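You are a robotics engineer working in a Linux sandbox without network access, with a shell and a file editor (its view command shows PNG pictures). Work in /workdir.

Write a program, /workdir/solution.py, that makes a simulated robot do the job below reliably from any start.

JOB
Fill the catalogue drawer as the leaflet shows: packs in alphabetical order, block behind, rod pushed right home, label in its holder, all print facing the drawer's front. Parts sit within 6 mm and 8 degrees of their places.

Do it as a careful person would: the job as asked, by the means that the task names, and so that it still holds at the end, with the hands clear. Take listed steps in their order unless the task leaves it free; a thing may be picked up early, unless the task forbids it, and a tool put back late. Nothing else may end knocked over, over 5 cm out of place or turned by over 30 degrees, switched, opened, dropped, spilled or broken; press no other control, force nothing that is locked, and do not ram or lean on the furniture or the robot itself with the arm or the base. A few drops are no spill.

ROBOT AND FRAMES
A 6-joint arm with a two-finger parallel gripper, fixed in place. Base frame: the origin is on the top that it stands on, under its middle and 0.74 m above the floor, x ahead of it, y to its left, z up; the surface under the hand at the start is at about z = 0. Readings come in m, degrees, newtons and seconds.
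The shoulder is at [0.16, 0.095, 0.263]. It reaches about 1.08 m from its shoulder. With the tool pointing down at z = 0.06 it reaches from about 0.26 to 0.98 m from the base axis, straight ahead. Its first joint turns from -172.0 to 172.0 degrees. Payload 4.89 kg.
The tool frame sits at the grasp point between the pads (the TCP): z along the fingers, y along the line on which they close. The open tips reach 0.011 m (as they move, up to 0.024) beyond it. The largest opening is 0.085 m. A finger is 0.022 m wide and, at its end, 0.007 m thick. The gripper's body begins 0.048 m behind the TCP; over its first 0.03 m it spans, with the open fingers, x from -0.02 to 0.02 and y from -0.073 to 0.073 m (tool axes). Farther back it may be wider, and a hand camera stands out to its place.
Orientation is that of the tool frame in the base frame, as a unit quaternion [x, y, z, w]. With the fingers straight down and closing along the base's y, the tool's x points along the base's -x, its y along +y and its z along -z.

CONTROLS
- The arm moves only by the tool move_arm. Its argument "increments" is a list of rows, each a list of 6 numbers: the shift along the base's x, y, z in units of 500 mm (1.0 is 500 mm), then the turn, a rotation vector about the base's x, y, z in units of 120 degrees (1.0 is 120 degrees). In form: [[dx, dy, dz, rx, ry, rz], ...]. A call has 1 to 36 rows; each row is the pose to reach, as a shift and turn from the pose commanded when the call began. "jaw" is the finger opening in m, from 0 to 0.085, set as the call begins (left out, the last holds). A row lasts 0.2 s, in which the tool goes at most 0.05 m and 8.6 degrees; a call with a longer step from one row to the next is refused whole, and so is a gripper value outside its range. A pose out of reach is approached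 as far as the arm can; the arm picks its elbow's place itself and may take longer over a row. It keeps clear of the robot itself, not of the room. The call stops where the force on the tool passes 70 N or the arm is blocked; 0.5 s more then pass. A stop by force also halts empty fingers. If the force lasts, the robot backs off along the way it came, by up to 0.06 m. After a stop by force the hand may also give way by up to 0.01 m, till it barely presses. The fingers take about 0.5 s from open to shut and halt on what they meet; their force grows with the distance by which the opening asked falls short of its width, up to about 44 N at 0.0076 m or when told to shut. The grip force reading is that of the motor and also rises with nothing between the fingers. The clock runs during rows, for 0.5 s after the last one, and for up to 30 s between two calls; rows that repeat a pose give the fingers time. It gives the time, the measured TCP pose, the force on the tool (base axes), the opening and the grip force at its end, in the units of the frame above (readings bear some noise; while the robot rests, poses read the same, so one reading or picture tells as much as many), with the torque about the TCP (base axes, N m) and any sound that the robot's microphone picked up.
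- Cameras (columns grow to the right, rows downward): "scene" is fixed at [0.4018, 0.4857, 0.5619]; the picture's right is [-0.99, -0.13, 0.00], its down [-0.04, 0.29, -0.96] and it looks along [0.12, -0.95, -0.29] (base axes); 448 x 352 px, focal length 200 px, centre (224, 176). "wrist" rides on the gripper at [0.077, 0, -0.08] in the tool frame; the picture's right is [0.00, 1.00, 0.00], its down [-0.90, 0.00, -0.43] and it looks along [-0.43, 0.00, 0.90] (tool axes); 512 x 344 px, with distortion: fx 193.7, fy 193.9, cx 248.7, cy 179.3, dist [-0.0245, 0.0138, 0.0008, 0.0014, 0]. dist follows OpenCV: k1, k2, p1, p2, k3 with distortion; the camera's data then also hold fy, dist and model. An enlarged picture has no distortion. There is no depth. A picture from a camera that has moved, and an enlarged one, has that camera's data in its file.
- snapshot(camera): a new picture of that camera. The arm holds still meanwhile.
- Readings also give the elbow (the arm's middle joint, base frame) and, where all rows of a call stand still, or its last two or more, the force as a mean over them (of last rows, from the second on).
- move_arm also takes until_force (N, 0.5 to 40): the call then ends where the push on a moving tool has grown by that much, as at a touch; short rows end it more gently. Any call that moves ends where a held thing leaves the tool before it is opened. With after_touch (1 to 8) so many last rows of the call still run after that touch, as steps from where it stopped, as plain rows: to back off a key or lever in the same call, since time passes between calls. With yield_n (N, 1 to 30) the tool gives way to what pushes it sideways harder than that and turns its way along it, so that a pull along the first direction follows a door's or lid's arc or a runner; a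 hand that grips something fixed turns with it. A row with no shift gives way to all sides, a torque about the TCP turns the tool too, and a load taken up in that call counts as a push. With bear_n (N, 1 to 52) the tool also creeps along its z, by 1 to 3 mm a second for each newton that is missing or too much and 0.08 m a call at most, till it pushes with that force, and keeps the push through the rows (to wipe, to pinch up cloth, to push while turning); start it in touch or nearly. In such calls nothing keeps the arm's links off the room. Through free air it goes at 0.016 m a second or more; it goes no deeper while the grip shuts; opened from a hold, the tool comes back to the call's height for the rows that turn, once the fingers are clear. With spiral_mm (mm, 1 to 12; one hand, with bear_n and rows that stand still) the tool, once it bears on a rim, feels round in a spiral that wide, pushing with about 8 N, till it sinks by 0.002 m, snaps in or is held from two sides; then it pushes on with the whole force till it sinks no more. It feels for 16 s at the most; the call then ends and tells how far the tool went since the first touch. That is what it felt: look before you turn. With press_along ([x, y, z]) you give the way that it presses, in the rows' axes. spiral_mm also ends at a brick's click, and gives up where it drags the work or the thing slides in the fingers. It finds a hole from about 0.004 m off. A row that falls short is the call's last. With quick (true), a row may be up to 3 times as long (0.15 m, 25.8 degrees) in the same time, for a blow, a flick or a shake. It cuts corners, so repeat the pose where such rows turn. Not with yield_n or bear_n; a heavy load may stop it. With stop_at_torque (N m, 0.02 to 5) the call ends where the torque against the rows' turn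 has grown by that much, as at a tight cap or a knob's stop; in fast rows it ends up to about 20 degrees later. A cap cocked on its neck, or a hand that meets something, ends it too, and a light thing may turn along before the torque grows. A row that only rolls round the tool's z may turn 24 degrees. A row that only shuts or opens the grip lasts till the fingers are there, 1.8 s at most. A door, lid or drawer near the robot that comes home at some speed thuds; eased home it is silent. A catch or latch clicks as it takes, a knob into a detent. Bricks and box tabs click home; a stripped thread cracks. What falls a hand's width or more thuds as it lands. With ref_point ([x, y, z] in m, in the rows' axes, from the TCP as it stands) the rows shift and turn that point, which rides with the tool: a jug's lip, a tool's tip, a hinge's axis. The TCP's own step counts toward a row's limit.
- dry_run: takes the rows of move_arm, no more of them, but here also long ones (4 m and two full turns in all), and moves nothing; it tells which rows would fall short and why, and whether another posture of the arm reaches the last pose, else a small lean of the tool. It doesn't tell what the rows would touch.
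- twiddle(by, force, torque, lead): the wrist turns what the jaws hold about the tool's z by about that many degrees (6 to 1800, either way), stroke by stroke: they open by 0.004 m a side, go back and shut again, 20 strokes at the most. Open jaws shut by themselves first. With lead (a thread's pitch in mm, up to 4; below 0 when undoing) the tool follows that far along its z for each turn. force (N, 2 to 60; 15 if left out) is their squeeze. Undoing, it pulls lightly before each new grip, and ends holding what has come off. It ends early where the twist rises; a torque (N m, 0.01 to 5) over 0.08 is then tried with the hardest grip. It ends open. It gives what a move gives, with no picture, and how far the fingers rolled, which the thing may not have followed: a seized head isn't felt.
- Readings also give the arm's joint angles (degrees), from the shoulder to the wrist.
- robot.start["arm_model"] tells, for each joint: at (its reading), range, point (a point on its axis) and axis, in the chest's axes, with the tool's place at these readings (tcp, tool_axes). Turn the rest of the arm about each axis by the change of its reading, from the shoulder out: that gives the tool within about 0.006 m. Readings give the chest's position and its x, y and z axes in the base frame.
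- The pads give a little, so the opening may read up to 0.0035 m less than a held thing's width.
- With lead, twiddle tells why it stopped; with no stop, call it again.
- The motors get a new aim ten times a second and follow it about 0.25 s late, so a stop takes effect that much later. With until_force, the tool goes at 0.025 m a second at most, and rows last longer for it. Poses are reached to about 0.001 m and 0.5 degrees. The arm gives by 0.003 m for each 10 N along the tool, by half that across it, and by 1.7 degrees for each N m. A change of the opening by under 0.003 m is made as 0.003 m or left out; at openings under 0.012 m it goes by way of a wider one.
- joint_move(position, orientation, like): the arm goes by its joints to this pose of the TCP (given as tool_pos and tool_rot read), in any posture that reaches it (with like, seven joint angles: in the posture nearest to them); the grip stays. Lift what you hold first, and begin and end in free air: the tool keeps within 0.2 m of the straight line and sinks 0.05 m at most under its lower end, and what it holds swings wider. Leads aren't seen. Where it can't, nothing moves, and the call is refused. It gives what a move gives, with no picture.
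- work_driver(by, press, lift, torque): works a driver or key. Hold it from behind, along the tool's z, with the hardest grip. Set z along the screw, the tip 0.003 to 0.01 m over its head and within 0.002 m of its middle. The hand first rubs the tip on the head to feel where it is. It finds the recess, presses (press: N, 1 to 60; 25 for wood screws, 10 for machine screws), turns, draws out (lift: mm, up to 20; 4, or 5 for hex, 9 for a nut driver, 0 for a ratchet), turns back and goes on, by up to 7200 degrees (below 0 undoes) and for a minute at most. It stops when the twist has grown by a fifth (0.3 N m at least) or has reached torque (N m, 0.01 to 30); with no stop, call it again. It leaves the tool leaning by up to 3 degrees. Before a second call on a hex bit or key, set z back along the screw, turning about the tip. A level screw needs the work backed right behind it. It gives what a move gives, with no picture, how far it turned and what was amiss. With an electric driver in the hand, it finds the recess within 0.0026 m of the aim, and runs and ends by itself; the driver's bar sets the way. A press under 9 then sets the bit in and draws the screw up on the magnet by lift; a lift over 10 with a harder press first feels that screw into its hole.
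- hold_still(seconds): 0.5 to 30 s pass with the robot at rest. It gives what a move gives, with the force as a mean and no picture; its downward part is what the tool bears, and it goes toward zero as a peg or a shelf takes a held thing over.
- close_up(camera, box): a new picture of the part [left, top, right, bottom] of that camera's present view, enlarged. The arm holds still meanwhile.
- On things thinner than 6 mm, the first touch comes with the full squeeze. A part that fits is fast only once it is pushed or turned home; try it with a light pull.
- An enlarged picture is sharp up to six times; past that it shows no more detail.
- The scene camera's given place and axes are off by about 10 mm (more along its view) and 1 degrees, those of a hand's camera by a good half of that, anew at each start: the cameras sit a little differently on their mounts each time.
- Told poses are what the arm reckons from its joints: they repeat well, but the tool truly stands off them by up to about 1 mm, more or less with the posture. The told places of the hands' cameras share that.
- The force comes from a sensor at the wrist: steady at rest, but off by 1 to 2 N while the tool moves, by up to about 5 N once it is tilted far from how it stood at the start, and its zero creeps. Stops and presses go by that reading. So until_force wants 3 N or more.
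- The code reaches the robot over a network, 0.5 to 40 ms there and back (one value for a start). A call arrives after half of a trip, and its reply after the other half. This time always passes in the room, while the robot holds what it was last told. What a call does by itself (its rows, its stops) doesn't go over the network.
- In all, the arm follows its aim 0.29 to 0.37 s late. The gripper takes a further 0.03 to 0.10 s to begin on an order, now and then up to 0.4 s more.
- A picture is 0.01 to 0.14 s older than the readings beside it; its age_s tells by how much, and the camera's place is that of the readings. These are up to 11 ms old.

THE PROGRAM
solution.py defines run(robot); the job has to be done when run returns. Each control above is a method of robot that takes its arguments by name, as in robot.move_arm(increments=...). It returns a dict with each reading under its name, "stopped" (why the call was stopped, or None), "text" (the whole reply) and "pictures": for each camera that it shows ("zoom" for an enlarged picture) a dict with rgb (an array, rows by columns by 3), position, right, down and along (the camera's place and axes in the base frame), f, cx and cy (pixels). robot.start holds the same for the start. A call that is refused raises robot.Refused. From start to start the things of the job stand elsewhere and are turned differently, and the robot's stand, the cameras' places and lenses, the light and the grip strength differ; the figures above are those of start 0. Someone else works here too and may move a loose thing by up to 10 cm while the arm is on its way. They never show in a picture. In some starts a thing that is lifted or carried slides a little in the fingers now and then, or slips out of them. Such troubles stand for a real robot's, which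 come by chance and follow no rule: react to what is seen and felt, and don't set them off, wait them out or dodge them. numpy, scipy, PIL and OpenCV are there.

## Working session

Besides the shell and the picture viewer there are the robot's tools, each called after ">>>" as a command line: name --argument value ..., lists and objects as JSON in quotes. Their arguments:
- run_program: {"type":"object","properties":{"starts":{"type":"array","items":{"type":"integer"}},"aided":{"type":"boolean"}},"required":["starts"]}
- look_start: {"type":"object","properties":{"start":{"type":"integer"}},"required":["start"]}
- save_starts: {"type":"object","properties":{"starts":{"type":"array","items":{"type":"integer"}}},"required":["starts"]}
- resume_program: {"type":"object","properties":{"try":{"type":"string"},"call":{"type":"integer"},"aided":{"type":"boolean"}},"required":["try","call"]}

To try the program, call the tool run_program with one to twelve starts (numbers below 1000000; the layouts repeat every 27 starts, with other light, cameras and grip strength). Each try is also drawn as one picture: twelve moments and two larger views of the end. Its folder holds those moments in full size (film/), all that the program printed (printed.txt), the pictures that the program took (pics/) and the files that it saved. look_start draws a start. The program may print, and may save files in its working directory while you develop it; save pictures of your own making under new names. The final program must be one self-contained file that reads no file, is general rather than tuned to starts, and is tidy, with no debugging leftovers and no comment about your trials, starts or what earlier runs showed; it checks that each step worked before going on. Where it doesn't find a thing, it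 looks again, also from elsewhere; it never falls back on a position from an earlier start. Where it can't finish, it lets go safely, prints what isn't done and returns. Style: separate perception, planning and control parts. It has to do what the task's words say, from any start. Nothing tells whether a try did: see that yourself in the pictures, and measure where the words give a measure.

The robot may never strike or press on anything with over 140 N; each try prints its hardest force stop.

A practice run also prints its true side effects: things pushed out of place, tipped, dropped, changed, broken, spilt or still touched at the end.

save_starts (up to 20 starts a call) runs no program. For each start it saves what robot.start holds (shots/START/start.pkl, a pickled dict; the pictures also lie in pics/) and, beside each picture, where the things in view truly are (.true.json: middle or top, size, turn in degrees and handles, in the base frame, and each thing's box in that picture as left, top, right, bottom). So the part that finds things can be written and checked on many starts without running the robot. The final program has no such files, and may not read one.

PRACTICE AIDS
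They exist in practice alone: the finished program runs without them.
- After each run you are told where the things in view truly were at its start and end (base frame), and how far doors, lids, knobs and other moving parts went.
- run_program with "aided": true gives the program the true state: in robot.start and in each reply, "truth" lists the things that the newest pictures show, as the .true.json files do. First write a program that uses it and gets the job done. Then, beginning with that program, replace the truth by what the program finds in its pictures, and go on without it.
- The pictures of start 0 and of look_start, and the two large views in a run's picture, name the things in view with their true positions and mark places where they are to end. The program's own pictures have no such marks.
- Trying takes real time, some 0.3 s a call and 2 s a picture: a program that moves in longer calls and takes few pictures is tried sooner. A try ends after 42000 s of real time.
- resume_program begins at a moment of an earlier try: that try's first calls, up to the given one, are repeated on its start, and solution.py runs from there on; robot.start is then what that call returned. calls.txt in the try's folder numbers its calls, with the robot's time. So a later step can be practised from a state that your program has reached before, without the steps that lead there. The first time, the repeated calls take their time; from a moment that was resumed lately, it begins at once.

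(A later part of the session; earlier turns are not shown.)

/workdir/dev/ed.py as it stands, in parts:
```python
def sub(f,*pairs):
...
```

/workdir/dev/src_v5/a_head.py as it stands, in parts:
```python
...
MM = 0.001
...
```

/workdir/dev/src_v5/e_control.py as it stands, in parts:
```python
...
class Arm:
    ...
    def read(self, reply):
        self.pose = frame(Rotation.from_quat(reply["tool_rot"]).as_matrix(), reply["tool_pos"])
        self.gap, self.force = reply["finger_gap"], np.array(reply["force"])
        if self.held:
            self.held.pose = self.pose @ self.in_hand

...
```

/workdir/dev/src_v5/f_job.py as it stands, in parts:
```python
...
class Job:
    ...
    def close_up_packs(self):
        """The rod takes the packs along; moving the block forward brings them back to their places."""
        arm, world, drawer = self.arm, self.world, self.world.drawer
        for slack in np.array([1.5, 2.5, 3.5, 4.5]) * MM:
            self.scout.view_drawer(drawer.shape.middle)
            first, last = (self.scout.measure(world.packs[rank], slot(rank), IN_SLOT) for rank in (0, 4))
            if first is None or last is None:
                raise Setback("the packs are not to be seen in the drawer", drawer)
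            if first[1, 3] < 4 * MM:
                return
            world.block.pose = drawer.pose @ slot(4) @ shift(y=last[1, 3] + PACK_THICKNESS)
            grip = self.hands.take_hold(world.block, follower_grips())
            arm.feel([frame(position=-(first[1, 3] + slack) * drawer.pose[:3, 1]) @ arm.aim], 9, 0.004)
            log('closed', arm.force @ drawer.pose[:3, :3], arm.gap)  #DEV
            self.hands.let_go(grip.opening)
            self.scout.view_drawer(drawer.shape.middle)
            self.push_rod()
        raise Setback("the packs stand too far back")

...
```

```bash
cd /workdir && for d in runs/079_* runs/076_* runs/074_*; do echo "== $d"; grep -E "measure (red|purple)|closed" $d/log.txt | tail -n +3 | cut -c1-150 | sed 's/  */ /g' | tail -7; grep END $d/log.txt | grep -o 'R\[[^]]*\]' | tr '\n' ' ' | sed 's/  */ /g' | cut -c1-170; echo; done | head -120
```

```text
== runs/079_start214
[281 538] measure red pack 0.73 [-0.57 3.19 -0.05 -0. -0. 0.12] R[-0.7 33.6 52. ] y0.0 t0
[282 538] measure purple pack 0.44 [ 0.25 3.33 -0.01 -0. -0. 0.07] R[ -0.3 132.9 52. ] y0.0 t0
[332 615] measure red pack 0.75 [-0.68 3.04 -0.06 -0. 0. 0.07] R[-0.7 33.6 52. ] y0.0 t0
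[333 615] measure purple pack 0.58 [-0.45 3.08 -0.02 -0. -0. 0.01] R[ -0.3 132.9 52. ] y0.0 t0
R[-0.7 33.6 52. ] R[ 1.1 57.1 52. ] R[ 0.1 81.3 52. ] R[ 0.6 108.8 52. ] R[ -0.3 132.9 52. ] R[ 0.1 156.8 54. ] R[-0.5 78.5 17. ] R[ 0.4 -2.2 81. ] 

== runs/079_start215
[278 517] measure red pack 0.55 [ 1.5 6.45 -0.05 -0. -0. -0.02] R[-0.1 37.4 52. ] y0.0 t0
[279 517] measure purple pack 0.5 [ 1.51 3.23 0.03 -0. -0. 0.11] R[ 0.2 133.1 52. ] y0.0 t0
[285 531] closed [-0.5 4.17 1.5 ] 0.018
[306 569] measure red pack 0.58 [-0.01 1.28 -0.09 -0. 0. -0.1 ] R[ 0.5 32.4 52. ] y0.0 t0
[307 569] measure purple pack 0.75 [ 1.23 -1.38 0.03 0. -0. -0.06] R[ -0.3 129.1 52. ] y0.0 t0
[359 650] measure red pack 0.65 [ 1.11 1.19 -0.06 -0. -0. -0.07] R[ 0.5 32.4 52. ] y0.0 t0
[360 650] measure purple pack 0.77 [ 0.99 -1.45 -0.05 -0. -0. -0.01] R[ -0.3 129.1 52. ] y0.0 t0
R[ 0.5 32.4 52. ] R[ 0.6 56.6 52. ] R[-1.4 80.6 52. ] R[ 0.7 105. 52. ] R[ -0.3 129.1 52. ] R[ -0.2 153.2 54. ] R[-0.1 78.7 17. ] R[-0.4 -0.9 81. ] 

== runs/079_start216
[277 504] measure red pack 0.39 [ 0.01 5.18 -0.04 -0. -0. -0.02] R[ 1.5 35.7 52. ] y0.0 t0
[278 504] measure purple pack 0.44 [ 0.18 3.11 -0.01 0. -0. 0.11] R[ 0.1 132.7 52. ] y0.0 t0
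[284 517] closed [0.47 4.12 0.41] 0.018
[305 554] measure red pack 0.38 [-0.04 2.02 -0.05 -0. -0. -0.03] R[ 1.6 32.7 52. ] y0.0 t0
[306 554] measure purple pack 0.53 [-1.04 0.16 -0.02 -0. 0. 0.13] R[ 0.1 130.7 52. ] y0.0 t0
[356 633] measure red pack 0.38 [ 0.31 1.86 -0.05 -0. -0. -0.06] R[ 1.6 32.7 52. ] y0.0 t0
[357 633] measure purple pack 0.57 [-0.55 -0.08 -0.01 -0. 0. 0.14] R[ 0.1 130.7 52. ] y0.0 t0
R[ 1.6 32.7 52. ] R[ 1.7 56.7 52. ] R[-0.1 80.7 52. ] R[ 1.1 104.8 52. ] R[ 0.1 130.7 52. ] R[ -0.7 154.7 54. ] R[ 1. 78.7 17. ] R[ 0.8 -1.3 81. ] 

== runs/079_start217
[304 571] measure red pack 0.47 [-1.73 6.14 -0.02 -0. -0. -0.21] R[-1.6 37.5 52. ] y0.0 t0
[305 571] measure purple pack 0.51 [ 1.12 3.14 0.01 -0. -0. 0.11] R[ -0.3 133.3 52. ] y0.0 t0
[311 585] closed [-1.27 3.72 1.31] 0.0179
[332 623] measure red pack 0.48 [-2.17 1.08 -0.02 -0. -0. -0.12] R[-0.5 31.3 52. ] y0.0 t0
[333 623] measure purple pack 0.65 [ 0.79 1.64 -0. -0. 0. 0.15] R[ 0.4 131.2 52. ] y0.0 t0
[388 713] measure red pack 0.43 [-1.8 1.15 -0.05 -0. 0. -0.11] R[-1.5 31.5 52. ] y0.0 t0
[389 713] measure purple pack 0.57 [ 1.11 1.74 0.01 -0. 0. 0.15] R[ 0.4 131.2 52. ] y0.0 t0
R[-1.5 31.5 52. ] R[-1.1 55.6 52. ] R[-0.7 79.8 52. ] R[ -0.3 104. 52. ] R[ 0.4 131.2 52. ] R[ -0.2 155.5 54. ] R[ 0. 77.7 17. ] R[-0.1 -2.1 81. ] 

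== runs/079_start218
[279 517] measure red pack 0.52 [-0.37 6.34 0.01 -0. -0. -0.11] R[-0.8 37.2 52. ] y0.0 t0
[280 517] measure purple pack 0.47 [ 0.51 3.21 0.02 -0. 0. 0.02] R[ 0.6 134. 52. ] y0.0 t0
[286 531] closed [0.13 3.77 0.91] 0.018
[307 569] measure red pack 0.55 [-1.31 0.13 -0.03 -0. -0. 0.03] R[-0.3 30.8 52. ] y0.0 t0
[308 569] measure purple pack 0.58 [ 0.33 -0.66 0.02 0. -0. 0.09] R[ 0.8 129. 52. ] y0.0 t0
[357 647] measure red pack 0.52 [-1.03 -0.05 -0.07 -0. -0. 0.01] R[-1.1 31.4 52. ] y0.0 t0
[358 647] measure purple pack 0.55 [-0.25 -0.91 -0.03 0. -0. 0.01] R[ 0. 129.6 52. ] y0.0 t0
R[-1.1 31.4 52. ] R[ 0.7 55.5 52. ] R[ 0. 81.3 52. ] R[ -0.4 105.7 52. ] R[ 0. 129.6 52. ] R[ 0.4 153.4 54. ] R[-0.3 79.1 17. ] R[-0.4 -1.6 81. ] 

== runs/079_start219
[457 857] measure red pack 0.56 [-0.88 2.99 -0.05 -0. -0. -0.09] R[-0. 34.2 52. ] y0.0 t0
[458 857] measure purple pack 0.46 [-0.57 3.41 0.04 -0. -0. 0.14] R[ -1.9 133.4 52. ] y0.0 t0
[520 960] measure red pack 0.7 [-0.87 2.54 -0.02 -0. -0. -0.16] R[-0.2 32.9 52. ] y0.0 t0
[521 960] measure purple pack 0.53 [-1.54 2.86 -0.03 -0. 0. 0.09] R[ -1.6 133.1 52. ] y0.0 t0
R[-0.2 32.9 52. ] R[ 0.4 58.9 52. ] R[ 0.1 85.3 52. ] R[ -0.5 108.6 52. ] R[ -1.6 133.1 52. ] R[ -0.9 156.9 54. ] R[-0.5 79. 17. ] R[-0.5 -2. 81. ] 

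== runs/079_start220
[286 528] measure red pack 0.66 [ 0.03 4.86 -0.04 0. 0. 0.29] R[ 0.1 34.6 52. ] y0.0 t0
[287 528] measure purple pack 0.49 [ 0.52 1.77 0.03 -0. 0. 0.34] R[ -0.2 131.6 52. ] y0.0 t0
[293 541] closed [-0.71 1.98 0.1 ] 0.0179
[314 580] measure red pack 0.59 [-0.01 0.34 -0.06 0. 0. -0.1 ] R[ 0.3 31.5 52. ] y0.0 t0
[315 580] measure purple pack 0.58 [ 0.63 -0.59 0.01 -0. -0. 0.01] R[ 0.6 129.7 52. ] y0.0 t0
[367 667] measure red pack 0.63 [ 0.05 0.36 -0.06 0. 0. -0.05] R[ 0.3 31.5 52. ] y0.0 t0
[368 667] measure purple pack 0.66 [ 0.79 -0.66 0.03 0. 0. -0.07] R[ 0.6 129.7 52. ] y0.0 t0
R[ 0.3 31.5 52. ] R[ 0.4 55.2 52. ] R[-1.1 80.5 52. ] R[ -0.5 105.6 52. ] R[ 0.6 129.7 52. ] R[ 0.7 153.5 54. ] R[ 0.6 79. 17. ] R[-0.5 -1.2 81. ] 

== runs/079_start221
[338 622] measure red pack 0.61 [-0.53 6.35 -0.02 -0. -0. 0.07] R[ 0.7 37.7 52. ] y0.0 t0
[339 622] measure purple pack 0.45 [ 0.39 3.27 0.01 -0. -0. 0.19] R[ 0.5 133.5 52. ] y0.0 t0
[345 636] closed [-0.65 2.93 0.91] 0.018
[366 674] measure red pack 0.6 [-0.36 0.42 -0.06 -0. -0. 0.15] R[-0.8 31.1 52. ] y0.0 t0
[367 674] measure purple pack 0.5 [ 0.49 3.24 -0.03 -0. -0. 0.14] R[ 0.8 132.5 52. ] y0.0 t0
[430 780] measure red pack 0.67 [ 0.25 0.2 -0.1 0. -0. 0.06] R[ 0.6 31.6 52. ] y0.0 t0
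[431 780] measure purple pack 0.43 [ 0.59 3.23 -0.01 -0. -0. 0.18] R[ 0.9 132.7 52. ] y0.0 t0
R[ 0.6 31.6 52. ] R[ 0.8 55.6 52. ] R[ 0.1 79.7 52. ] R[ 1.4 103.7 52. ] R[ 0.9 132.7 52. ] R[ 2.2 157.7 54. ] R[ 0.1 78.7 17. ] R[-0.2 -2.4 81. ] 

== runs/076_start199
[292 543] measure red pack 0.63 [ 1.08 6.33 -0.04 -0. -0. -0.07] R[ 0.8 36.6 52. ] y0.0 t0
[293 543] measure purple pack 0.56 [-1.23 3.1 0. -0. 0. 0.11] R[ -0.6 133. 52. ] y0.0 t0
[299 556] closed [-0.66 2.64 1. ] 0.0179
[320 595] measure red pack 0.64 [ 0.09 0.62 -0.02 -0. -0. 0.03] R[ 0.5 31.6 52. ] y0.0 t0
[321 595] measure purple pack 0.68 [-0.7 -0.76 -0.04 -0. 0. 0.27] R[ -1. 129.4 52. ] y0.0 t0
[398 711] measure red pack 0.58 [ 0.31 0.69 0. -0. -0. -0.05] R[ 0.5 31.6 52. ] y0.0 t0
[399 711] measure purple pack 0.65 [-0.48 -0.82 -0.02 -0. -0. 0.31] R[ -1. 129.4 52. ] y0.0 t0
R[ 0.5 31.6 52. ] R[ 1.8 56.6 52. ] R[ 0.4 81.3 52. ] R[ -0.3 105.4 52. ] R[ -1. 129.4 52. ] R[ -1.7 153.5 54. ] R[-0.1 79.1 17. ] R[-0.1 -1.8 81. ] 

== runs/076_start207
[308 556] measure red pack 0.52 [-1.72 4.87 -0.03 -0. -0. -0.52] R[-0.9 35.7 52. ] y0.0 t0
[309 556] measure purple pack 0.47 [ 0.22 3.11 -0.02 -0. 0. 0.05] R[ 0.9 133.8 52. ] y0.0 t0
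[315 569] closed [0.85 3.55 0.1 ] 0.018
[337 607] measure red pack 0.44 [-1.76 2.17 0. -0. -0. -0.29] R[-1.1 32.7 52. ] y0.0 t0
[338 607] measure purple pack 0.72 [ 1.79 -0.14 -0. -0. 0. -0.36] R[ 0.6 129.8 52. ] y0.0 t0
[398 704] measure red pack 0.58 [-1. 1.82 -0.08 -0. -0. -0.05] R[-0.7 32.5 52. ] y0.0 t0
[399 704] measure purple pack 0.71 [ 1. -0.1 -0.05 -0. 0. 0.05] R[ 1. 129.6 52. ] y0.0 t0
R[-0.7 32.5 52. ] R[ 0.4 57.1 52. ] R[ 0.6 81.3 52. ] R[ 0.8 105.4 52. ] R[ 1. 129.6 52. ] R[ -0.2 154.3 54. ] R[ 0.5 79. 17. ] R[ 0.5 -2. 81. ] 

== runs/076_start208
R[-0.4 31.2 52. ] R[ 0.7 54.9 52. ] R[-0.8 79.5 52. ] R[ -0.6 105. 52. ] R[427.7 -53.9 12. ] R[251.3 90.1 48. ] R[-309. 82.6 20. ] R[-259.8 -228.8 22. ] 

== runs/076_start209
[290 529] measure red pack 0.65 [ 2.46 6.47 0.08 -0. -0. -0.03] R[ 1.2 37.8 52. ] y0.0 t0
[291 529] measure purple pack 0.5 [-1.76 3.13 0.01 -0. 0. 0.09] R[ -1.6 132.9 52. ] y0.0 t0
[297 543] closed [-0.08 5.02 0.21] 0.0178
[318 580] measure red pack 0.66 [ 2.35 0.87 0.03 -0. -0. -0.04] R[ 1.3 31.9 52. ] y0.0 t0
[319 580] measure purple pack 0.5 [-0.24 2.19 0.01 0. 0. -0.07] R[ -2.1 132. 52. ] y0.0 t0
[372 666] measure red pack 0.69 [ 2.34 0.76 0.04 -0. -0. -0.04] R[ 1.3 31.4 52. ] y0.0 t0
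[373 666] measure purple pack 0.64 [-1.47 2.14 -0.01 -0. 0. -0.11] R[ 0.2 132.4 52. ] y0.0 t0
R[ 1.3 31.4 52. ] R[ 1.9 55.6 52. ] R[ 1.5 80.3 52. ] R[ 1.2 105. 52. ] R[ 0.2 132.4 52. ] R[ 0.7 156.6 54. ] R[ 0.5 78.6 17. ] R[ 0.1 -1.7 81. ] 

== runs/076_start210
[318 596] measure red pack 0.63 [-0.66 6.5 -0.02 -0. -0. -0.02] R[-0.6 37.2 52. ] y0.0 t0
[319 596] measure purple pack 0.52 [ 1.12 3.36 0.02 -0. -0. 0.12] R[ 1.1 132.6 52. ] y0.0 t0
[325 610] closed [-1.3 5.31 2.31] 0.018
[346 650] measure red pack 0.67 [-1.83 1.25 -0.03 0. 0. 0.07] R[-0.5 31.4 52. ] y0.0 t0
[347 650] measure purple pack 0.49 [ 1.03 3.11 -0. -0. -0. 0.11] R[ 1.1 132.6 52. ] y0.0 t0
[431 782] measure red pack 0.66 [-1.52 1.17 -0.03 -0. -0. 0.08] R[-0.5 31.4 52. ] y0.0 t0
[432 782] measure purple pack 0.45 [ 1.16 3. -0.02 -0. -0. 0.14] R[ 1.1 132.6 52. ] y0.0 t0
R[-0.5 31.4 52. ] R[-0.6 56.1 52. ] R[-0.2 79.9 52. ] R[ 0.2 103.8 52. ] R[ 1.1 132.6 52. ] R[ 0.1 156.8 54. ] R[ 0.3 79.1 17. ] R[ 0.4 -2.2 81. ] 

== runs/076_start211
[313 571] measure red pack 0.6 [ 2.05 5.69 -0.02 -0. -0. -0.24] R[ 1. 36.1 52. ] y0.0 t0
[314 571] measure purple pack 0.47 [ 1.5 3.28 -0.01 -0. -0. 0.1 ] R[ 0.3 133.8 52. ] y0.0 t0
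```

```bash
cd /workdir && python - <<'E'
exec(open('/workdir/dev/ed.py').read())
sub('src/f_job.py',("            if first[1, 3] < 4 * MM:\n","            if first[1, 3] < slack + MM:\n"))
E
cat src/c_vision.py
```

```text
# ============================================================================
# Perception
# ============================================================================

# Mean and spread of log brightness, log red/green and log blue/green, against the table's.
MATERIALS = {
    "table": ((-0.10, 0.00, 0.00), (0.30, 0.025, 0.04)),
    "grey": ((-0.40, -0.12, 0.22), (0.70, 0.035, 0.05)),
    "red": ((-0.55, 0.62, 0.06), (0.35, 0.14, 0.06)),
    "yellow": ((-0.15, 0.05, -0.68), (0.40, 0.04, 0.17)),
    "green": ((-0.35, -0.55, -0.23), (0.25, 0.12, 0.06)),
    "blue": ((-0.85, -0.37, 0.54), (0.40, 0.10, 0.11)),
    "purple": ((-0.38, 0.23, 0.66), (0.35, 0.07, 0.14)),
    "cards": ((0.27, -0.07, 0.06), (0.22, 0.02, 0.03)),
    "paper": ((0.28, -0.09, 0.13), (0.22, 0.025, 0.04)),
    "walnut": ((-0.95, 0.16, 0.03), (0.30, 0.08, 0.06)),
    "brass": ((-0.65, 0.18, -0.60), (0.55, 0.10, 0.25)),
    "front": ((-0.45, 0.25, -0.27), (0.22, 0.04, 0.07)),
    "oak": ((-0.12, 0.09, -0.10), (0.28, 0.03, 0.04)),
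    "brown": ((-0.87, 0.18, -0.12), (0.33, 0.045, 0.075)),
}
MATERIAL_INDEX = {name: index for index, name in enumerate([*MATERIALS, "no brass", "pale"])}
DIRECTIONS = 12
NEAR_TIE = 0.015  # a difference in likeness that tells nothing

# Ways to slip between the pads: the spans of a twist with z downward, search steps, and a bonus for the likely ones.
PART_SLIPS = (((0.003, 0.001, 0.0012, 0, 0.015, 0.008), 4, 0.06), ((0.002, 0.001, 0.009, 0, 0.012, 0.008), 8, 0.05),
              ((0.002, 0.001, 0.0045, 0.15, 0, 0), 6, 0), ((0.012, 0.001, 0.009, 0, 0.25, 0.008), 12, 0))
ROD_SLIPS = (((0.0015, 0.001, 0.0012, 0, 0.015, 0.008), 4, 0.14), ((0.0015, 0.001, 0.003, 0, 0.15, 0.008), 12, 0.07),
             ((0.012, 0.001, 0.001, 0, 0.15, 0.008), 12, 0))


def hidden(points, eye, solids):
    """Which of the points lie behind one of the boxes, seen from the eye."""
    covered = np.zeros(len(points), bool)
    for pose, boxes in solids:
        back = inverse(pose)
        origin = apply(back, eye)
        rate = 1 / (apply(back, points) - origin + 1e-12)[:, None, :]
        near, far = (boxes[:, 0] + 1e-4 - origin) * rate, (boxes[:, 1] - 1e-4 - origin) * rate
        enter, leave = np.minimum(near, far).max(2), np.maximum(near, far).min(2)
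        covered |= (np.maximum(enter, 0) < np.minimum(leave, 1)).any(1)
    return covered


class Lens:
    """The hand camera: its place on the tool, the true offset from that place, its colour cast."""

    def __init__(self, picture, tool):
        self.f, self.centre = picture["f"], np.array([picture["cx"], picture["cy"]])
        self.size = np.array(picture["rgb"].shape[1::-1])
        self.mounts = [inverse(tool) @ self.told_pose(picture)]
        self.offset = np.eye(4)
        self.table_tone = np.zeros(3)

    @staticmethod
    def told_pose(picture):
        axes = np.array([picture["right"], picture["down"], picture["along"]]).T
        return frame(Rotation.from_matrix(axes).as_matrix(), picture["position"])

    @property
    def mount(self):
        return from_twist(np.mean([to_twist(mount) for mount in self.mounts[-12:]], axis=0)) @ self.offset

    def window(self, tool, points, border=0.012):
        """The part of the camera's view that holds these points, as a box for a close-up."""
        local = apply(inverse(tool @ self.mount), points)
        depth = np.maximum(local[:, 2:], 0.02)
        pixels = local[:, :2] / depth * self.f + self.centre
        low = np.clip((pixels - border * self.f / depth).min(0), 0, self.size)
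        high = np.clip((pixels + border * self.f / depth).max(0), 0, self.size)
        half = self.size / 2 * np.clip(((high - low) / self.size).max(), 0.25, 1)
        middle = np.clip((low + high) / 2, half, self.size - half)
        return [int(round(value)) for value in np.r_[middle - half, middle + half]]

    def learn_table(self, shots):
        """The table is the commonest warm colour in view."""
        tones = np.vstack([shot.tone[::4, ::4].reshape(-1, 3) for shot in shots])
        tones = tones[tones[:, 0] > np.percentile(tones[:, 0], 35)]
        warmth = tones[:, 1] - tones[:, 2]
        self.table_tone = np.median(tones[warmth > np.mean(np.percentile(warmth, [4, 90]))], axis=0)


class Shot:
    """One picture of the hand camera, free of distortion, with the hand's state at that time."""

    def __init__(self, picture, lens, tool, gap):
        self.lens, self.told, self.tool = lens, lens.told_pose(picture), tool
        self.hand = hand_shape(gap)
        self.f, self.centre = picture["f"], np.array([picture["cx"], picture["cy"]]) - 0.5
        rgb = np.asarray(picture["rgb"], np.float32)
        self.size = np.array(rgb.shape[1::-1])
        if picture.get("dist") is not None:
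            given = np.array([[self.f, 0, self.centre[0]], [0, picture["fy"], self.centre[1]], [0, 0, 1]])
            square = given.copy()
            square[1, 1] = self.f
            maps = cv2.initUndistortRectifyMap(given, np.array(picture["dist"], float), None, square,
                                               tuple(self.size.tolist()), cv2.CV_32FC1)
            rgb = cv2.remap(rgb, *maps, cv2.INTER_CUBIC, borderMode=cv2.BORDER_REPLICATE).clip(0)
        self.rgb = cv2.GaussianBlur(rgb, (0, 0), 0.6)
        self.tone = self.tone_of(self.rgb)
        self._distances = self._beliefs = None

    @staticmethod
    def tone_of(rgb):
        red, green, blue = np.moveaxis(np.log(rgb + 8), -1, 0)
        return np.stack([(red + green + blue) / 3, red - green, blue - green], axis=-1)

    @property
    def eye(self):
        return self.told @ self.lens.offset

    def project(self, points):
        local = apply(inverse(self.eye), points)
        return local[..., :2] / np.maximum(local[..., 2:], 1e-3) * self.f + self.centre

    def shows(self, points, solids=()):
        pixels = self.project(points)
        inside = np.all((pixels > 3) & (pixels < self.size - 4), axis=1)
        inside[inside] = ~hidden(points[inside], self.eye[:3, 3], [*solids, (self.tool, self.hand.solids)])
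        return inside

    def mask(self, solids):
        """1 where the picture shows neither the hand nor one of the boxes."""
        free = np.ones(self.size[::-1], np.float32)
        for pose, boxes in [*solids, (self.tool, self.hand.solids)]:
            for box in boxes:
                corners = apply(pose, list(itertools.product(*box.T)))
                corners[:, 2] = corners[:, 2].clip(0)
                if apply(inverse(self.eye), corners)[:, 2].min() > 0.01:
                    cv2.fillConvexPoly(free, cv2.convexHull(np.int32(self.project(corners).round())), 0)
        return cv2.erode(free, np.ones((3, 3)))

    @property
    def distances(self):
        """For each edge direction, how many pixels away the nearest such edge is."""
        if self._distances is None:
            tone = cv2.GaussianBlur(self.tone, (0, 0), 0.7) * np.float32([1, 1.6, 1.3])
            across, down = cv2.Scharr(tone, -1, 1, 0) / 32, cv2.Scharr(tone, -1, 0, 1) / 32
            xx, yy, xy = (across ** 2).sum(2), (down ** 2).sum(2), (across * down).sum(2)
            angle = 0.5 * np.arctan2(cv2.blur(2 * xy, (3, 3)), cv2.blur(xx - yy, (3, 3)))
            strength = np.sqrt(xx + yy)
            grain = cv2.medianBlur(np.clip(strength * 4000, 0, 255).astype(np.uint8), 31) / 4000
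            strength = np.minimum(1000 * strength / np.clip(2 * grain, 0.012, 0.035), 30000)
            edges = cv2.Canny((strength * np.cos(angle)).astype(np.int16), (strength * np.sin(angle)).astype(np.int16),
                              1000, 1900, L2gradient=True) > 0
            turns = np.arange(DIRECTIONS) * np.pi / DIRECTIONS
            self._distances = np.array([
                cv2.distanceTransform(np.uint8(~(edges & (np.abs(np.sin(angle - a)) < 0.3))), cv2.DIST_L2, 3).clip(0, 1000)
                for a in turns], np.float16)
        return self._distances

    @property
    def beliefs(self):
        """For each material, how well each pixel's colour agrees with it, from 0 to 1."""
        if self._beliefs is None:
            tone = self.tone - self.lens.table_tone.astype(np.float32)
            odds = np.array([(1 + (((tone - np.float32(mean)) / np.float32(spread)) ** 2).sum(2) / 6) ** -4.5
                             / np.float32(np.prod(spread)) for mean, spread in MATERIALS.values()])
            beliefs = np.sqrt(odds / odds.max(0))
            brass, cards, paper = (beliefs[MATERIAL_INDEX[name]] for name in ("brass", "cards", "paper"))
            self._beliefs = np.array([*beliefs, 1 - brass, np.maximum(cards, paper)], np.float16)
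        return self._beliefs


class HandShot(Shot):
    """The mean of shots from several places, in which the hand alone stays sharp."""

    def __init__(self, shots):
        vars(self).update(vars(shots[0]), _distances=None, _beliefs=None)
        self.rgb = np.mean([shot.rgb for shot in shots], axis=0)
        self.tone = self.tone_of(self.rgb)
        self.pads, self.hand = self.hand, Shape(1)  # here the hand is the subject, and hides nothing


class Aspect:
    """What one shot can show of a shape near a given pose."""

    def __init__(self, shot, shape, pose, solids, most=None):
        self.shot = shot
        eye = apply(inverse(pose), shot.eye[:3, 3])
        outward = unit(np.cross(shape.tangents, shape.points - eye))
        points = shape.points + outward * shape.radii[:, None]
        solids = [*solids, (pose, shape.solids)]
        chosen = np.arange(len(points))[::1 + len(points) // (3 * most) if most else 1]
        self.least = 0.12 * len(chosen)  # a shape that is all but hidden must not score on a few points
        chosen = chosen[shot.shows(apply(pose, points[chosen]), solids)]
        self.points, self.tangents, self.glossy = points[chosen], shape.tangents[chosen], shape.glossy[chosen]
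        self.weights = np.linalg.norm(np.cross(self.tangents, unit(self.points - eye)), axis=1)
        seen = shot.shows(apply(pose, shape.spots), solids)
        if shape.is_sheet and abs(unit(eye - shape.middle)[1]) < 0.15:
            seen &= shape.spots[:, 1] == 0
        self.spots = shape.spots[seen]
        self.materials = np.array([MATERIAL_INDEX[name] for name in shape.materials], int)[seen]
        self.scale = shot.f / np.linalg.norm(eye - shape.middle)

    def _pixels(self, views, points):
        local = views[:, :3, :3] @ points.T + views[:, :3, 3:]
        return local[:, :2] / np.maximum(local[:, 2:], 1e-3) * self.shot.f + self.shot.centre[:, None]

    def _cells(self, pixels):
        cells = np.clip(pixels + 0.5, 0, self.shot.size[:, None] - 1).astype(int)
        return cells[:, 1], cells[:, 0]

    def tally(self, poses, tolerance):
        """For each pose: the sums of agreement with the picture's edges and with its colours."""
        views = inverse(self.shot.eye) @ poses
        pixels = self._pixels(views, self.points)
        run = self._pixels(views, self.points + MM * self.tangents) - pixels
        direction = np.rint(np.arctan2(run[:, 0], -run[:, 1]) / np.pi * DIRECTIONS).astype(int) % DIRECTIONS
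        distance = self.shot.distances[(direction, *self._cells(pixels))].astype(float)
        edges = np.maximum(0, 1 - distance / (2 + tolerance * self.scale)) @ self.weights
        colours = self.shot.beliefs[(self.materials, *self._cells(self._pixels(views, self.spots)))].sum(1, float)
        return np.array([edges, colours])

    def measure(self, pose, reach):
        """For each outline point: the way in pixels to the nearest edge, its weight, its rate per twist."""
        view = inverse(self.shot.eye) @ pose
        local = apply(view, self.points)
        pixels = self._pixels(view[None], self.points)[0].T
        along = unit(self._pixels(view[None], self.points + 0.1 * MM * self.tangents)[0].T - pixels)
        normal = along[:, ::-1] * (1, -1)
        steps = np.arange(-np.ceil(reach) - 1.5, np.ceil(reach) + 1.6, 0.5)
        grid = (pixels[:, None, None] + normal[:, None, None] * steps[:, None, None]
                + along[:, None, None] * np.linspace(-2.4, 2.4, 5)[:, None]).reshape(len(pixels), -1, 2)
        strip = cv2.remap(self.shot.rgb, grid.astype(np.float32), None, cv2.INTER_CUBIC, borderMode=cv2.BORDER_REPLICATE)
        strip = strip.reshape(len(pixels), len(steps), -1, 3).mean(2).clip(0)
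        plain = np.linalg.norm(strip[:, 2:] - strip[:, :-2], axis=2) / (strip.mean((1, 2))[:, None] + 40)
        tone = Shot.tone_of(strip)
        tinted = np.linalg.norm((tone[:, 2:] - tone[:, :-2])[..., 1:], axis=2)
        slope = np.where(self.glossy[:, None], tinted, plain)
        before, here, after = slope[:, :-2], slope[:, 1:-1], slope[:, 2:]
        offsets = steps[2:-2] + np.clip(0.25 * (after - before) / (2 * here - before - after + 1e-9), -0.25, 0.25)
        firmness = here ** 2 / (here ** 2 + 0.04 ** 2 + (0.25 * slope.max(1, keepdims=True)) ** 2)
        merit = ((here >= before) & (here > after)) * firmness * np.exp(-1.5 * (offsets / reach) ** 2)
        rows, best = np.arange(len(pixels)), merit.argmax(1)
        pull = np.c_[normal, -(normal * local[:, :2]).sum(1) / local[:, 2]] * (self.shot.f / local[:, 2:])
        pull = pull @ view[:3, :3]
        return offsets[rows, best], merit[rows, best] * self.weights, np.c_[pull, np.cross(self.points, pull)]


def agreement(aspects, poses, tolerance):
    """From 0 to 1, how well the shape at each pose explains the shots."""
    edges, colours = sum(aspect.tally(poses, tolerance) for aspect in aspects)
    edges = edges / (np.sum([(aspect.weights.sum(), aspect.least) for aspect in aspects], axis=0).max() + 4)
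    spots = sum(len(aspect.spots) for aspect in aspects)
    return edges * (0.25 + 0.75 * (colours + 0.5) / (spots + 1))


def likeness(shots, shape, pose, solids=(), tolerance=0):
    return agreement([Aspect(shot, shape, pose, solids) for shot in shots], pose[None], tolerance)[0]


def is_mistaken(shots, thing, pose, solids):
    """Whether one of the thing's rivals explains the shots better at this pose."""
    scores = [max(likeness(shots, other.shape, pose @ half, solids, MM) for half in (np.eye(4), *other.lookalikes))
              for other in (thing, *thing.rivals)]
    return max(scores) > scores[0] + NEAR_TIE


def search(shots, shape, seeds, spans, solids=(), keep=3, steps=5, finest=0):
    """Coarse-to-fine search near each (pose, pivot) seed.

    spans tell how far the pose may be off, as a twist about the pivot, a frame on the shape.
    Returns the best (agreement, pose, pivot) of the most promising seeds, best first.
    """
    spans = np.array(spans, float)
    lever = np.r_[1, 1, 1, [shape.radius] * 3]
    first = max((spans * lever).max() / steps, 0.4 * MM)
    counts = np.ceil(spans * lever / first - 1e-9).astype(int)
    grid = np.array(list(itertools.product(*[range(-n, n + 1) for n in counts]))) * spans / np.maximum(counts, 1)
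    around = np.array(list(itertools.product(*[(-1, 0, 1) if n else (0,) for n in counts]))) / lever

    def rank(aspects, pose, pivot, twists, tolerance):
        moves = np.tile(np.eye(4), (len(twists), 1, 1))
        moves[:, :3, :3], moves[:, :3, 3] = Rotation.from_rotvec(twists[:, 3:]).as_matrix(), twists[:, :3]
        poses = pose @ pivot @ moves @ inverse(pivot)
        scores = np.concatenate([agreement(aspects, poses[at:at + 400], tolerance) for at in range(0, len(poses), 400)])
        order = np.argsort(-scores)[:3 * steps]
        return scores[order[0]], poses[order[0]], twists[order]

    def aspects_at(pose, most):
        return [Aspect(shot, shape, pose, solids, most) for shot in shots]

    rough = [(*rank(aspects_at(pose, 70), pose, pivot, grid, first), pose, pivot) for pose, pivot in seeds]
    found = []
    for _, best, twists, pose, pivot in sorted(rough, key=lambda entry: -entry[0])[:keep]:
        aspects, step = aspects_at(best, 200), first
        while step > max(finest, 0.8 / max(aspect.scale for aspect in aspects)):
            step /= 2
            twists = np.unique((twists[:, None] + around * step).reshape(-1, 6).round(7), axis=0)
            _, best, twists = rank(aspects, pose, pivot, twists, step)
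        found.append((likeness(shots, shape, best, solids), best, pivot))
    return sorted(found, key=lambda entry: -entry[0])


def evidence(shot, shape, pose, solids, reach):
    """Normal equations for a twist of the pose that lays the outline on the shot's edges."""
    aspect = Aspect(shot, shape, pose, solids)
    if not len(aspect.points):
        return np.zeros((6, 6)), np.zeros(6)
    offsets, weights, rates = aspect.measure(pose, reach)
    weighted = rates.T * weights / 0.6 ** 2
    return weighted @ rates, weighted @ offsets


def refine(shots, shape, pose, pivot, spreads, solids=()):
    """The pose to a fraction of a pixel; spreads bound each part of a twist about the pivot."""
    carry = adjoint(pivot) * np.array(spreads)
    total = np.zeros(6)
    for reach in (3.0, 2.5, 2.0, 1.5, 1.5, 1.2, 1.2):
        parts = [evidence(shot, shape, pose, solids, reach) for shot in shots]
        matrix, vector = sum(part[0] for part in parts), sum(part[1] for part in parts)
        step = np.linalg.solve(carry.T @ matrix @ carry + np.eye(6), carry.T @ vector - total)
        total += step
        pose = pose @ pivot @ from_twist(step * spreads) @ inverse(pivot)
    return pose


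def fit_in_hand(shots, shape, in_hand, slips):
    """How the shape sits in the tool frame after the slip that explains the shots best, and how well it does."""
    tool, fits = shots[0].tool, []
    pivot = inverse(in_hand) @ shift(z=0.018) @ turn("y", bearing(-tool[2, [2, 0]]))
    for spans, steps, favour in slips:
        pose = search(shots, shape, [(tool @ in_hand, pivot)], spans, steps=steps)[0][1]
        pose = refine(shots, shape, pose, pivot, [0.002, 0.0005, 0.001, 0.005, 0.01, 0.005])
        fits.append((inverse(tool) @ pose, likeness(shots, shape, pose), favour))
    return max(fits, key=lambda fit: fit[1] + fit[2])[:2]


def on_table(way, angle):
    return np.array([way, way, 0, 0, 0, np.radians(angle)])


def calibrate_on_fingers(shot):
    """Shifts the camera on its mount till the pads are seen where they are."""
    seen = search([shot], shot.pads, [(shot.tool, np.eye(4))], [0.022, 0.016, 0.028, 0, 0, 0], steps=12)[0][1]
    seen = refine([shot], shot.pads, seen, np.eye(4), [0.01] * 3 + [0.005] * 3)
    shot.lens.offset = inverse(shot.told) @ shot.tool @ inverse(seen) @ shot.eye


def calibrate_on_thing(fingers, shots, shape, pose, solids):
    """Sets the camera's offset so that a thing is seen at one place on the table from all sides.

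    Returns that pose, or None if the shots do not agree on one.
    """
    lens, links, pivot = fingers.lens, [], frame(position=shape.middle)

    def link(shot, figure, seen, screens, play):
        middle = frame(position=figure.middle)
        seen = refine([shot], figure, seen, middle, [0.004] * 3 + [0.015] * 3, screens)
        weight = evidence(shot, figure, seen, screens, 1.2)[0]
        slack = adjoint(middle) * np.repeat(play, 3)
        links.append((shot, inverse(shot.eye) @ seen, np.linalg.solve(np.eye(6) + weight @ slack @ slack.T, weight)))
        return likeness([shot], figure, seen, screens)

    link(fingers, fingers.pads, fingers.tool, (), (0.2 * MM, 0.01))
    for shot in shots:
        seen = search([shot], shape, [(pose, pivot)], [0.012, 0.012, 0.004, 0, 0, 0.04], solids)[0][1]
        if link(shot, shape, seen, solids, (0.4 * MM, 0.002)) < 0.25:
            return None
    spreads = np.array([0.01] * 3 + [0.012] * 3 + [0.1, 0.1, 0.0005, 0.001, 0.001, 1])
    offset, total = lens.offset, np.r_[to_twist(lens.offset), np.zeros(6)]
    for softness in (1e6, 1e3, 100, 30, 30, 30):
        matrix, vector = np.diag(spreads ** -2), -total / spreads ** 2
        for shot, view, weight in links:
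            rate = np.c_[-adjoint(inverse(view)), np.eye(6) * (shot is not fingers)]
            error = to_twist(inverse(shot.tool if shot is fingers else pose) @ shot.told @ offset @ view)
            weight = weight / (1 + error @ weight @ error / softness)
            matrix, vector = matrix + rate.T @ weight @ rate, vector + rate.T @ weight @ error
        step = np.linalg.solve(matrix, vector)
        offset, pose, total = offset @ from_twist(step[:6]), pose @ from_twist(step[6:]), total + step
    misses = [apply(shot.told @ offset @ view - pose, shape.middle)[:2] for shot, view, _ in links[1:]]
    log('calibration', tw(offset), np.linalg.norm(misses, axis=1) * 1000)  #DEV
    if np.linalg.norm(misses, axis=1).max() > 2.5 * MM:
        return None
    lens.offset = offset
    return pose


def colour_votes(shots, thing, height, screens, falloff):
    """Places at this height, how strongly the shots show the thing's colours there, and how well they see them."""
    cell, corner, cells = 0.01, np.array([-0.3, -1.15]), (150, 230)
    plane = np.array([[cell, 0, corner[0]], [0, cell, corner[1]], [0, 0, height], [0, 0, 1]])
    places = np.dstack([*np.meshgrid(*map(np.arange, cells)), np.ones(cells[::-1])]) @ plane[:3].T
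    votes = voters = 0
    for shot in shots:
        free = shot.mask(screens)
        layers = np.dstack([free] + [free * shot.beliefs[MATERIAL_INDEX[mark]] ** 2 for mark in thing.marks])
        camera = np.array([[shot.f, 0, shot.centre[0]], [0, shot.f, shot.centre[1]], [0, 0, 1]])
        layers = cv2.warpPerspective(cv2.blur(layers, (5, 5)), camera @ inverse(shot.eye)[:3] @ plane, cells,
                                     flags=cv2.WARP_INVERSE_MAP | cv2.INTER_LINEAR)
        layers = cv2.GaussianBlur(layers, (0, 0), (0.01 + thing.shape.radius / 6) / cell)
        local = apply(inverse(shot.eye), places)
        say = layers[..., 0] * (local[..., 2] > 0) * (0.55 / np.linalg.norm(local, axis=2)) ** falloff
        votes += say * np.prod(layers[..., 1:] / (layers[..., :1] + 0.05), axis=2).clip(0) ** (0.5 / len(thing.marks))
        voters += say
    return places, votes, voters


def colour_peaks(shots, thing, world, height, screens, count):
    """The likeliest places of the thing by its colours; those near where it was lost count for more."""
    places, votes, voters = colour_votes(shots, thing, height, screens, 3)
    score = votes / (voters + 0.3) * world.in_work_area(places)
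    if thing.lost_at is not None:
        score /= 1 + np.linalg.norm(places - thing.lost_at, axis=2) / 0.15
    peaks = []
    for _ in range(count):
        peaks.append(places.reshape(-1, 3)[score.argmax()])
        score[np.linalg.norm(places - peaks[-1], axis=2) < 0.03 + 0.4 * thing.shape.radius] = -1
    return peaks


def colour_centre(shots, thing, world, near):
    """The point in space, not far from this one, where all the shots show the thing's colours."""
    layers = [colour_votes(shots, thing, height, (), 0)[:2] for height in np.arange(0, 0.125, 0.01)]
    places, votes = map(np.array, zip(*layers))
    votes *= world.in_work_area(places) & (np.linalg.norm((places - near)[..., :2], axis=-1) < 0.06)
    return places.reshape(-1, 3)[votes.argmax()]


def best_shots(shots, place, solids, count=3):
    """The nearest shots that have this place in view."""
    near = place + 0.03 * np.vstack([np.eye(3), -np.eye(3)[:2]])
    showing = [shot for shot in shots if shot.shows(near, solids).sum() >= 2]
    return sorted(showing, key=lambda shot: np.linalg.norm(shot.eye[:3, 3] - place))[:count]


def level_pivot(shape, pose):
    """A frame on the shape, at its middle, whose z points up when the shape has this pose."""
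    return inverse(pose) @ shift(*apply(pose, shape.middle)) @ turn("z", bearing(pose[:3, 0]))


def search_round(shots, shape, place, stances, solids):
    """Searches all headings of a shape that rests near this place."""
    found = []
    for stance in stances:
        centred = shift(*-apply(stance, shape.middle)[:2]) @ stance
        poses = [shift(*place[:2]) @ turn("z", heading) @ centred for heading in range(0, 360, 30)]
        found += search(shots, shape, [(pose, level_pivot(shape, pose)) for pose in poses],
                        on_table(0.012 + 0.4 * shape.radius, 15), solids, keep=max(5 - len(stances), 2))
    return sorted(found, key=lambda entry: -entry[0])


def search_askew(shots, shape, place, slants, solids):
    """The best poses of a shape near this place or on the table under it, at any of these slants and any heading."""
    seeds, way = [], 0.012 + 0.35 * shape.radius
    for slant, heading in itertools.product(slants, range(0, 360, 30)):
        pose = turn("z", heading) @ slant @ frame(position=-shape.middle)
        resting = way / 2 - apply(pose, shape.points)[:, 2].min()
        for height in (resting, place[2])[:2 if place[2] > resting + way / 3 else 1]:
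            seeds.append((shift(*place[:2], height) @ pose, level_pivot(shape, pose)))
    found = search(shots, shape, seeds, [way, way, way / 2, 0, 0, 0.26], solids, keep=30, steps=3, finest=way / 8)
    return fit_freely(shots, shape, fit_freely(shots, shape, [pose for _, pose, _ in found], solids), solids)


def fit_freely(shots, shape, poses, solids):
    """The best fits near these poses when the shape may lean and rise."""
    rolls = bool(shape.corners[-1, 2] > 0.01)
    spans = np.array([0.008, 0.008, 0.008, 0.16 * rolls, 0.16, 0.16])
    seeds = [(pose, frame(position=shape.middle)) for pose in poses]
    found = search(shots, shape, seeds, spans, solids, keep=8, steps=2)
    return [refine(shots, shape, pose, pivot, spans / 4 + 1e-5, solids) for _, pose, pivot in found[:4]]


def find(shots, thing, world, stances):
    """Likely poses of a thing that may rest anywhere on the table, the likeliest first."""
    found, (shape, solids) = [], world.figure(thing)
    for peak in colour_peaks(shots, thing, world, apply(stances[0], shape.middle)[2], solids, max(10 - len(stances), 5)):
        showing = best_shots(shots, peak, solids)
        fits = search_round(showing, shape, peak, stances, solids) if showing else []
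        found += [fit for fit in fits if not is_mistaken(showing, thing, fit[1], solids)]
    poses = []
    for _, pose, _ in sorted(found, key=lambda entry: -entry[0]):
        if world.is_plausible(thing, pose) and all(
                np.linalg.norm(apply(pose - other, thing.shape.middle)) > 0.04 for other in poses):
            poses.append(pose)
    return poses


def stripe_shows(shot, pose):
    """Whether the label shows the red stripe of its printed side where this pose has it."""
    if unit(apply(inverse(pose), shot.eye[:3, 3]))[1] > -0.12:
        return False
    grid = np.array([[(x, -1, z) for x in range(-24, 25, 3)] for z in np.arange(24, 33, 0.5)]) * MM
    redness = cv2.remap(shot.tone[..., 1], np.float32(shot.project(apply(pose, grid))), None, cv2.INTER_LINEAR)
    return np.median(redness.max(0)) - shot.lens.table_tone[1] > 0.35
```

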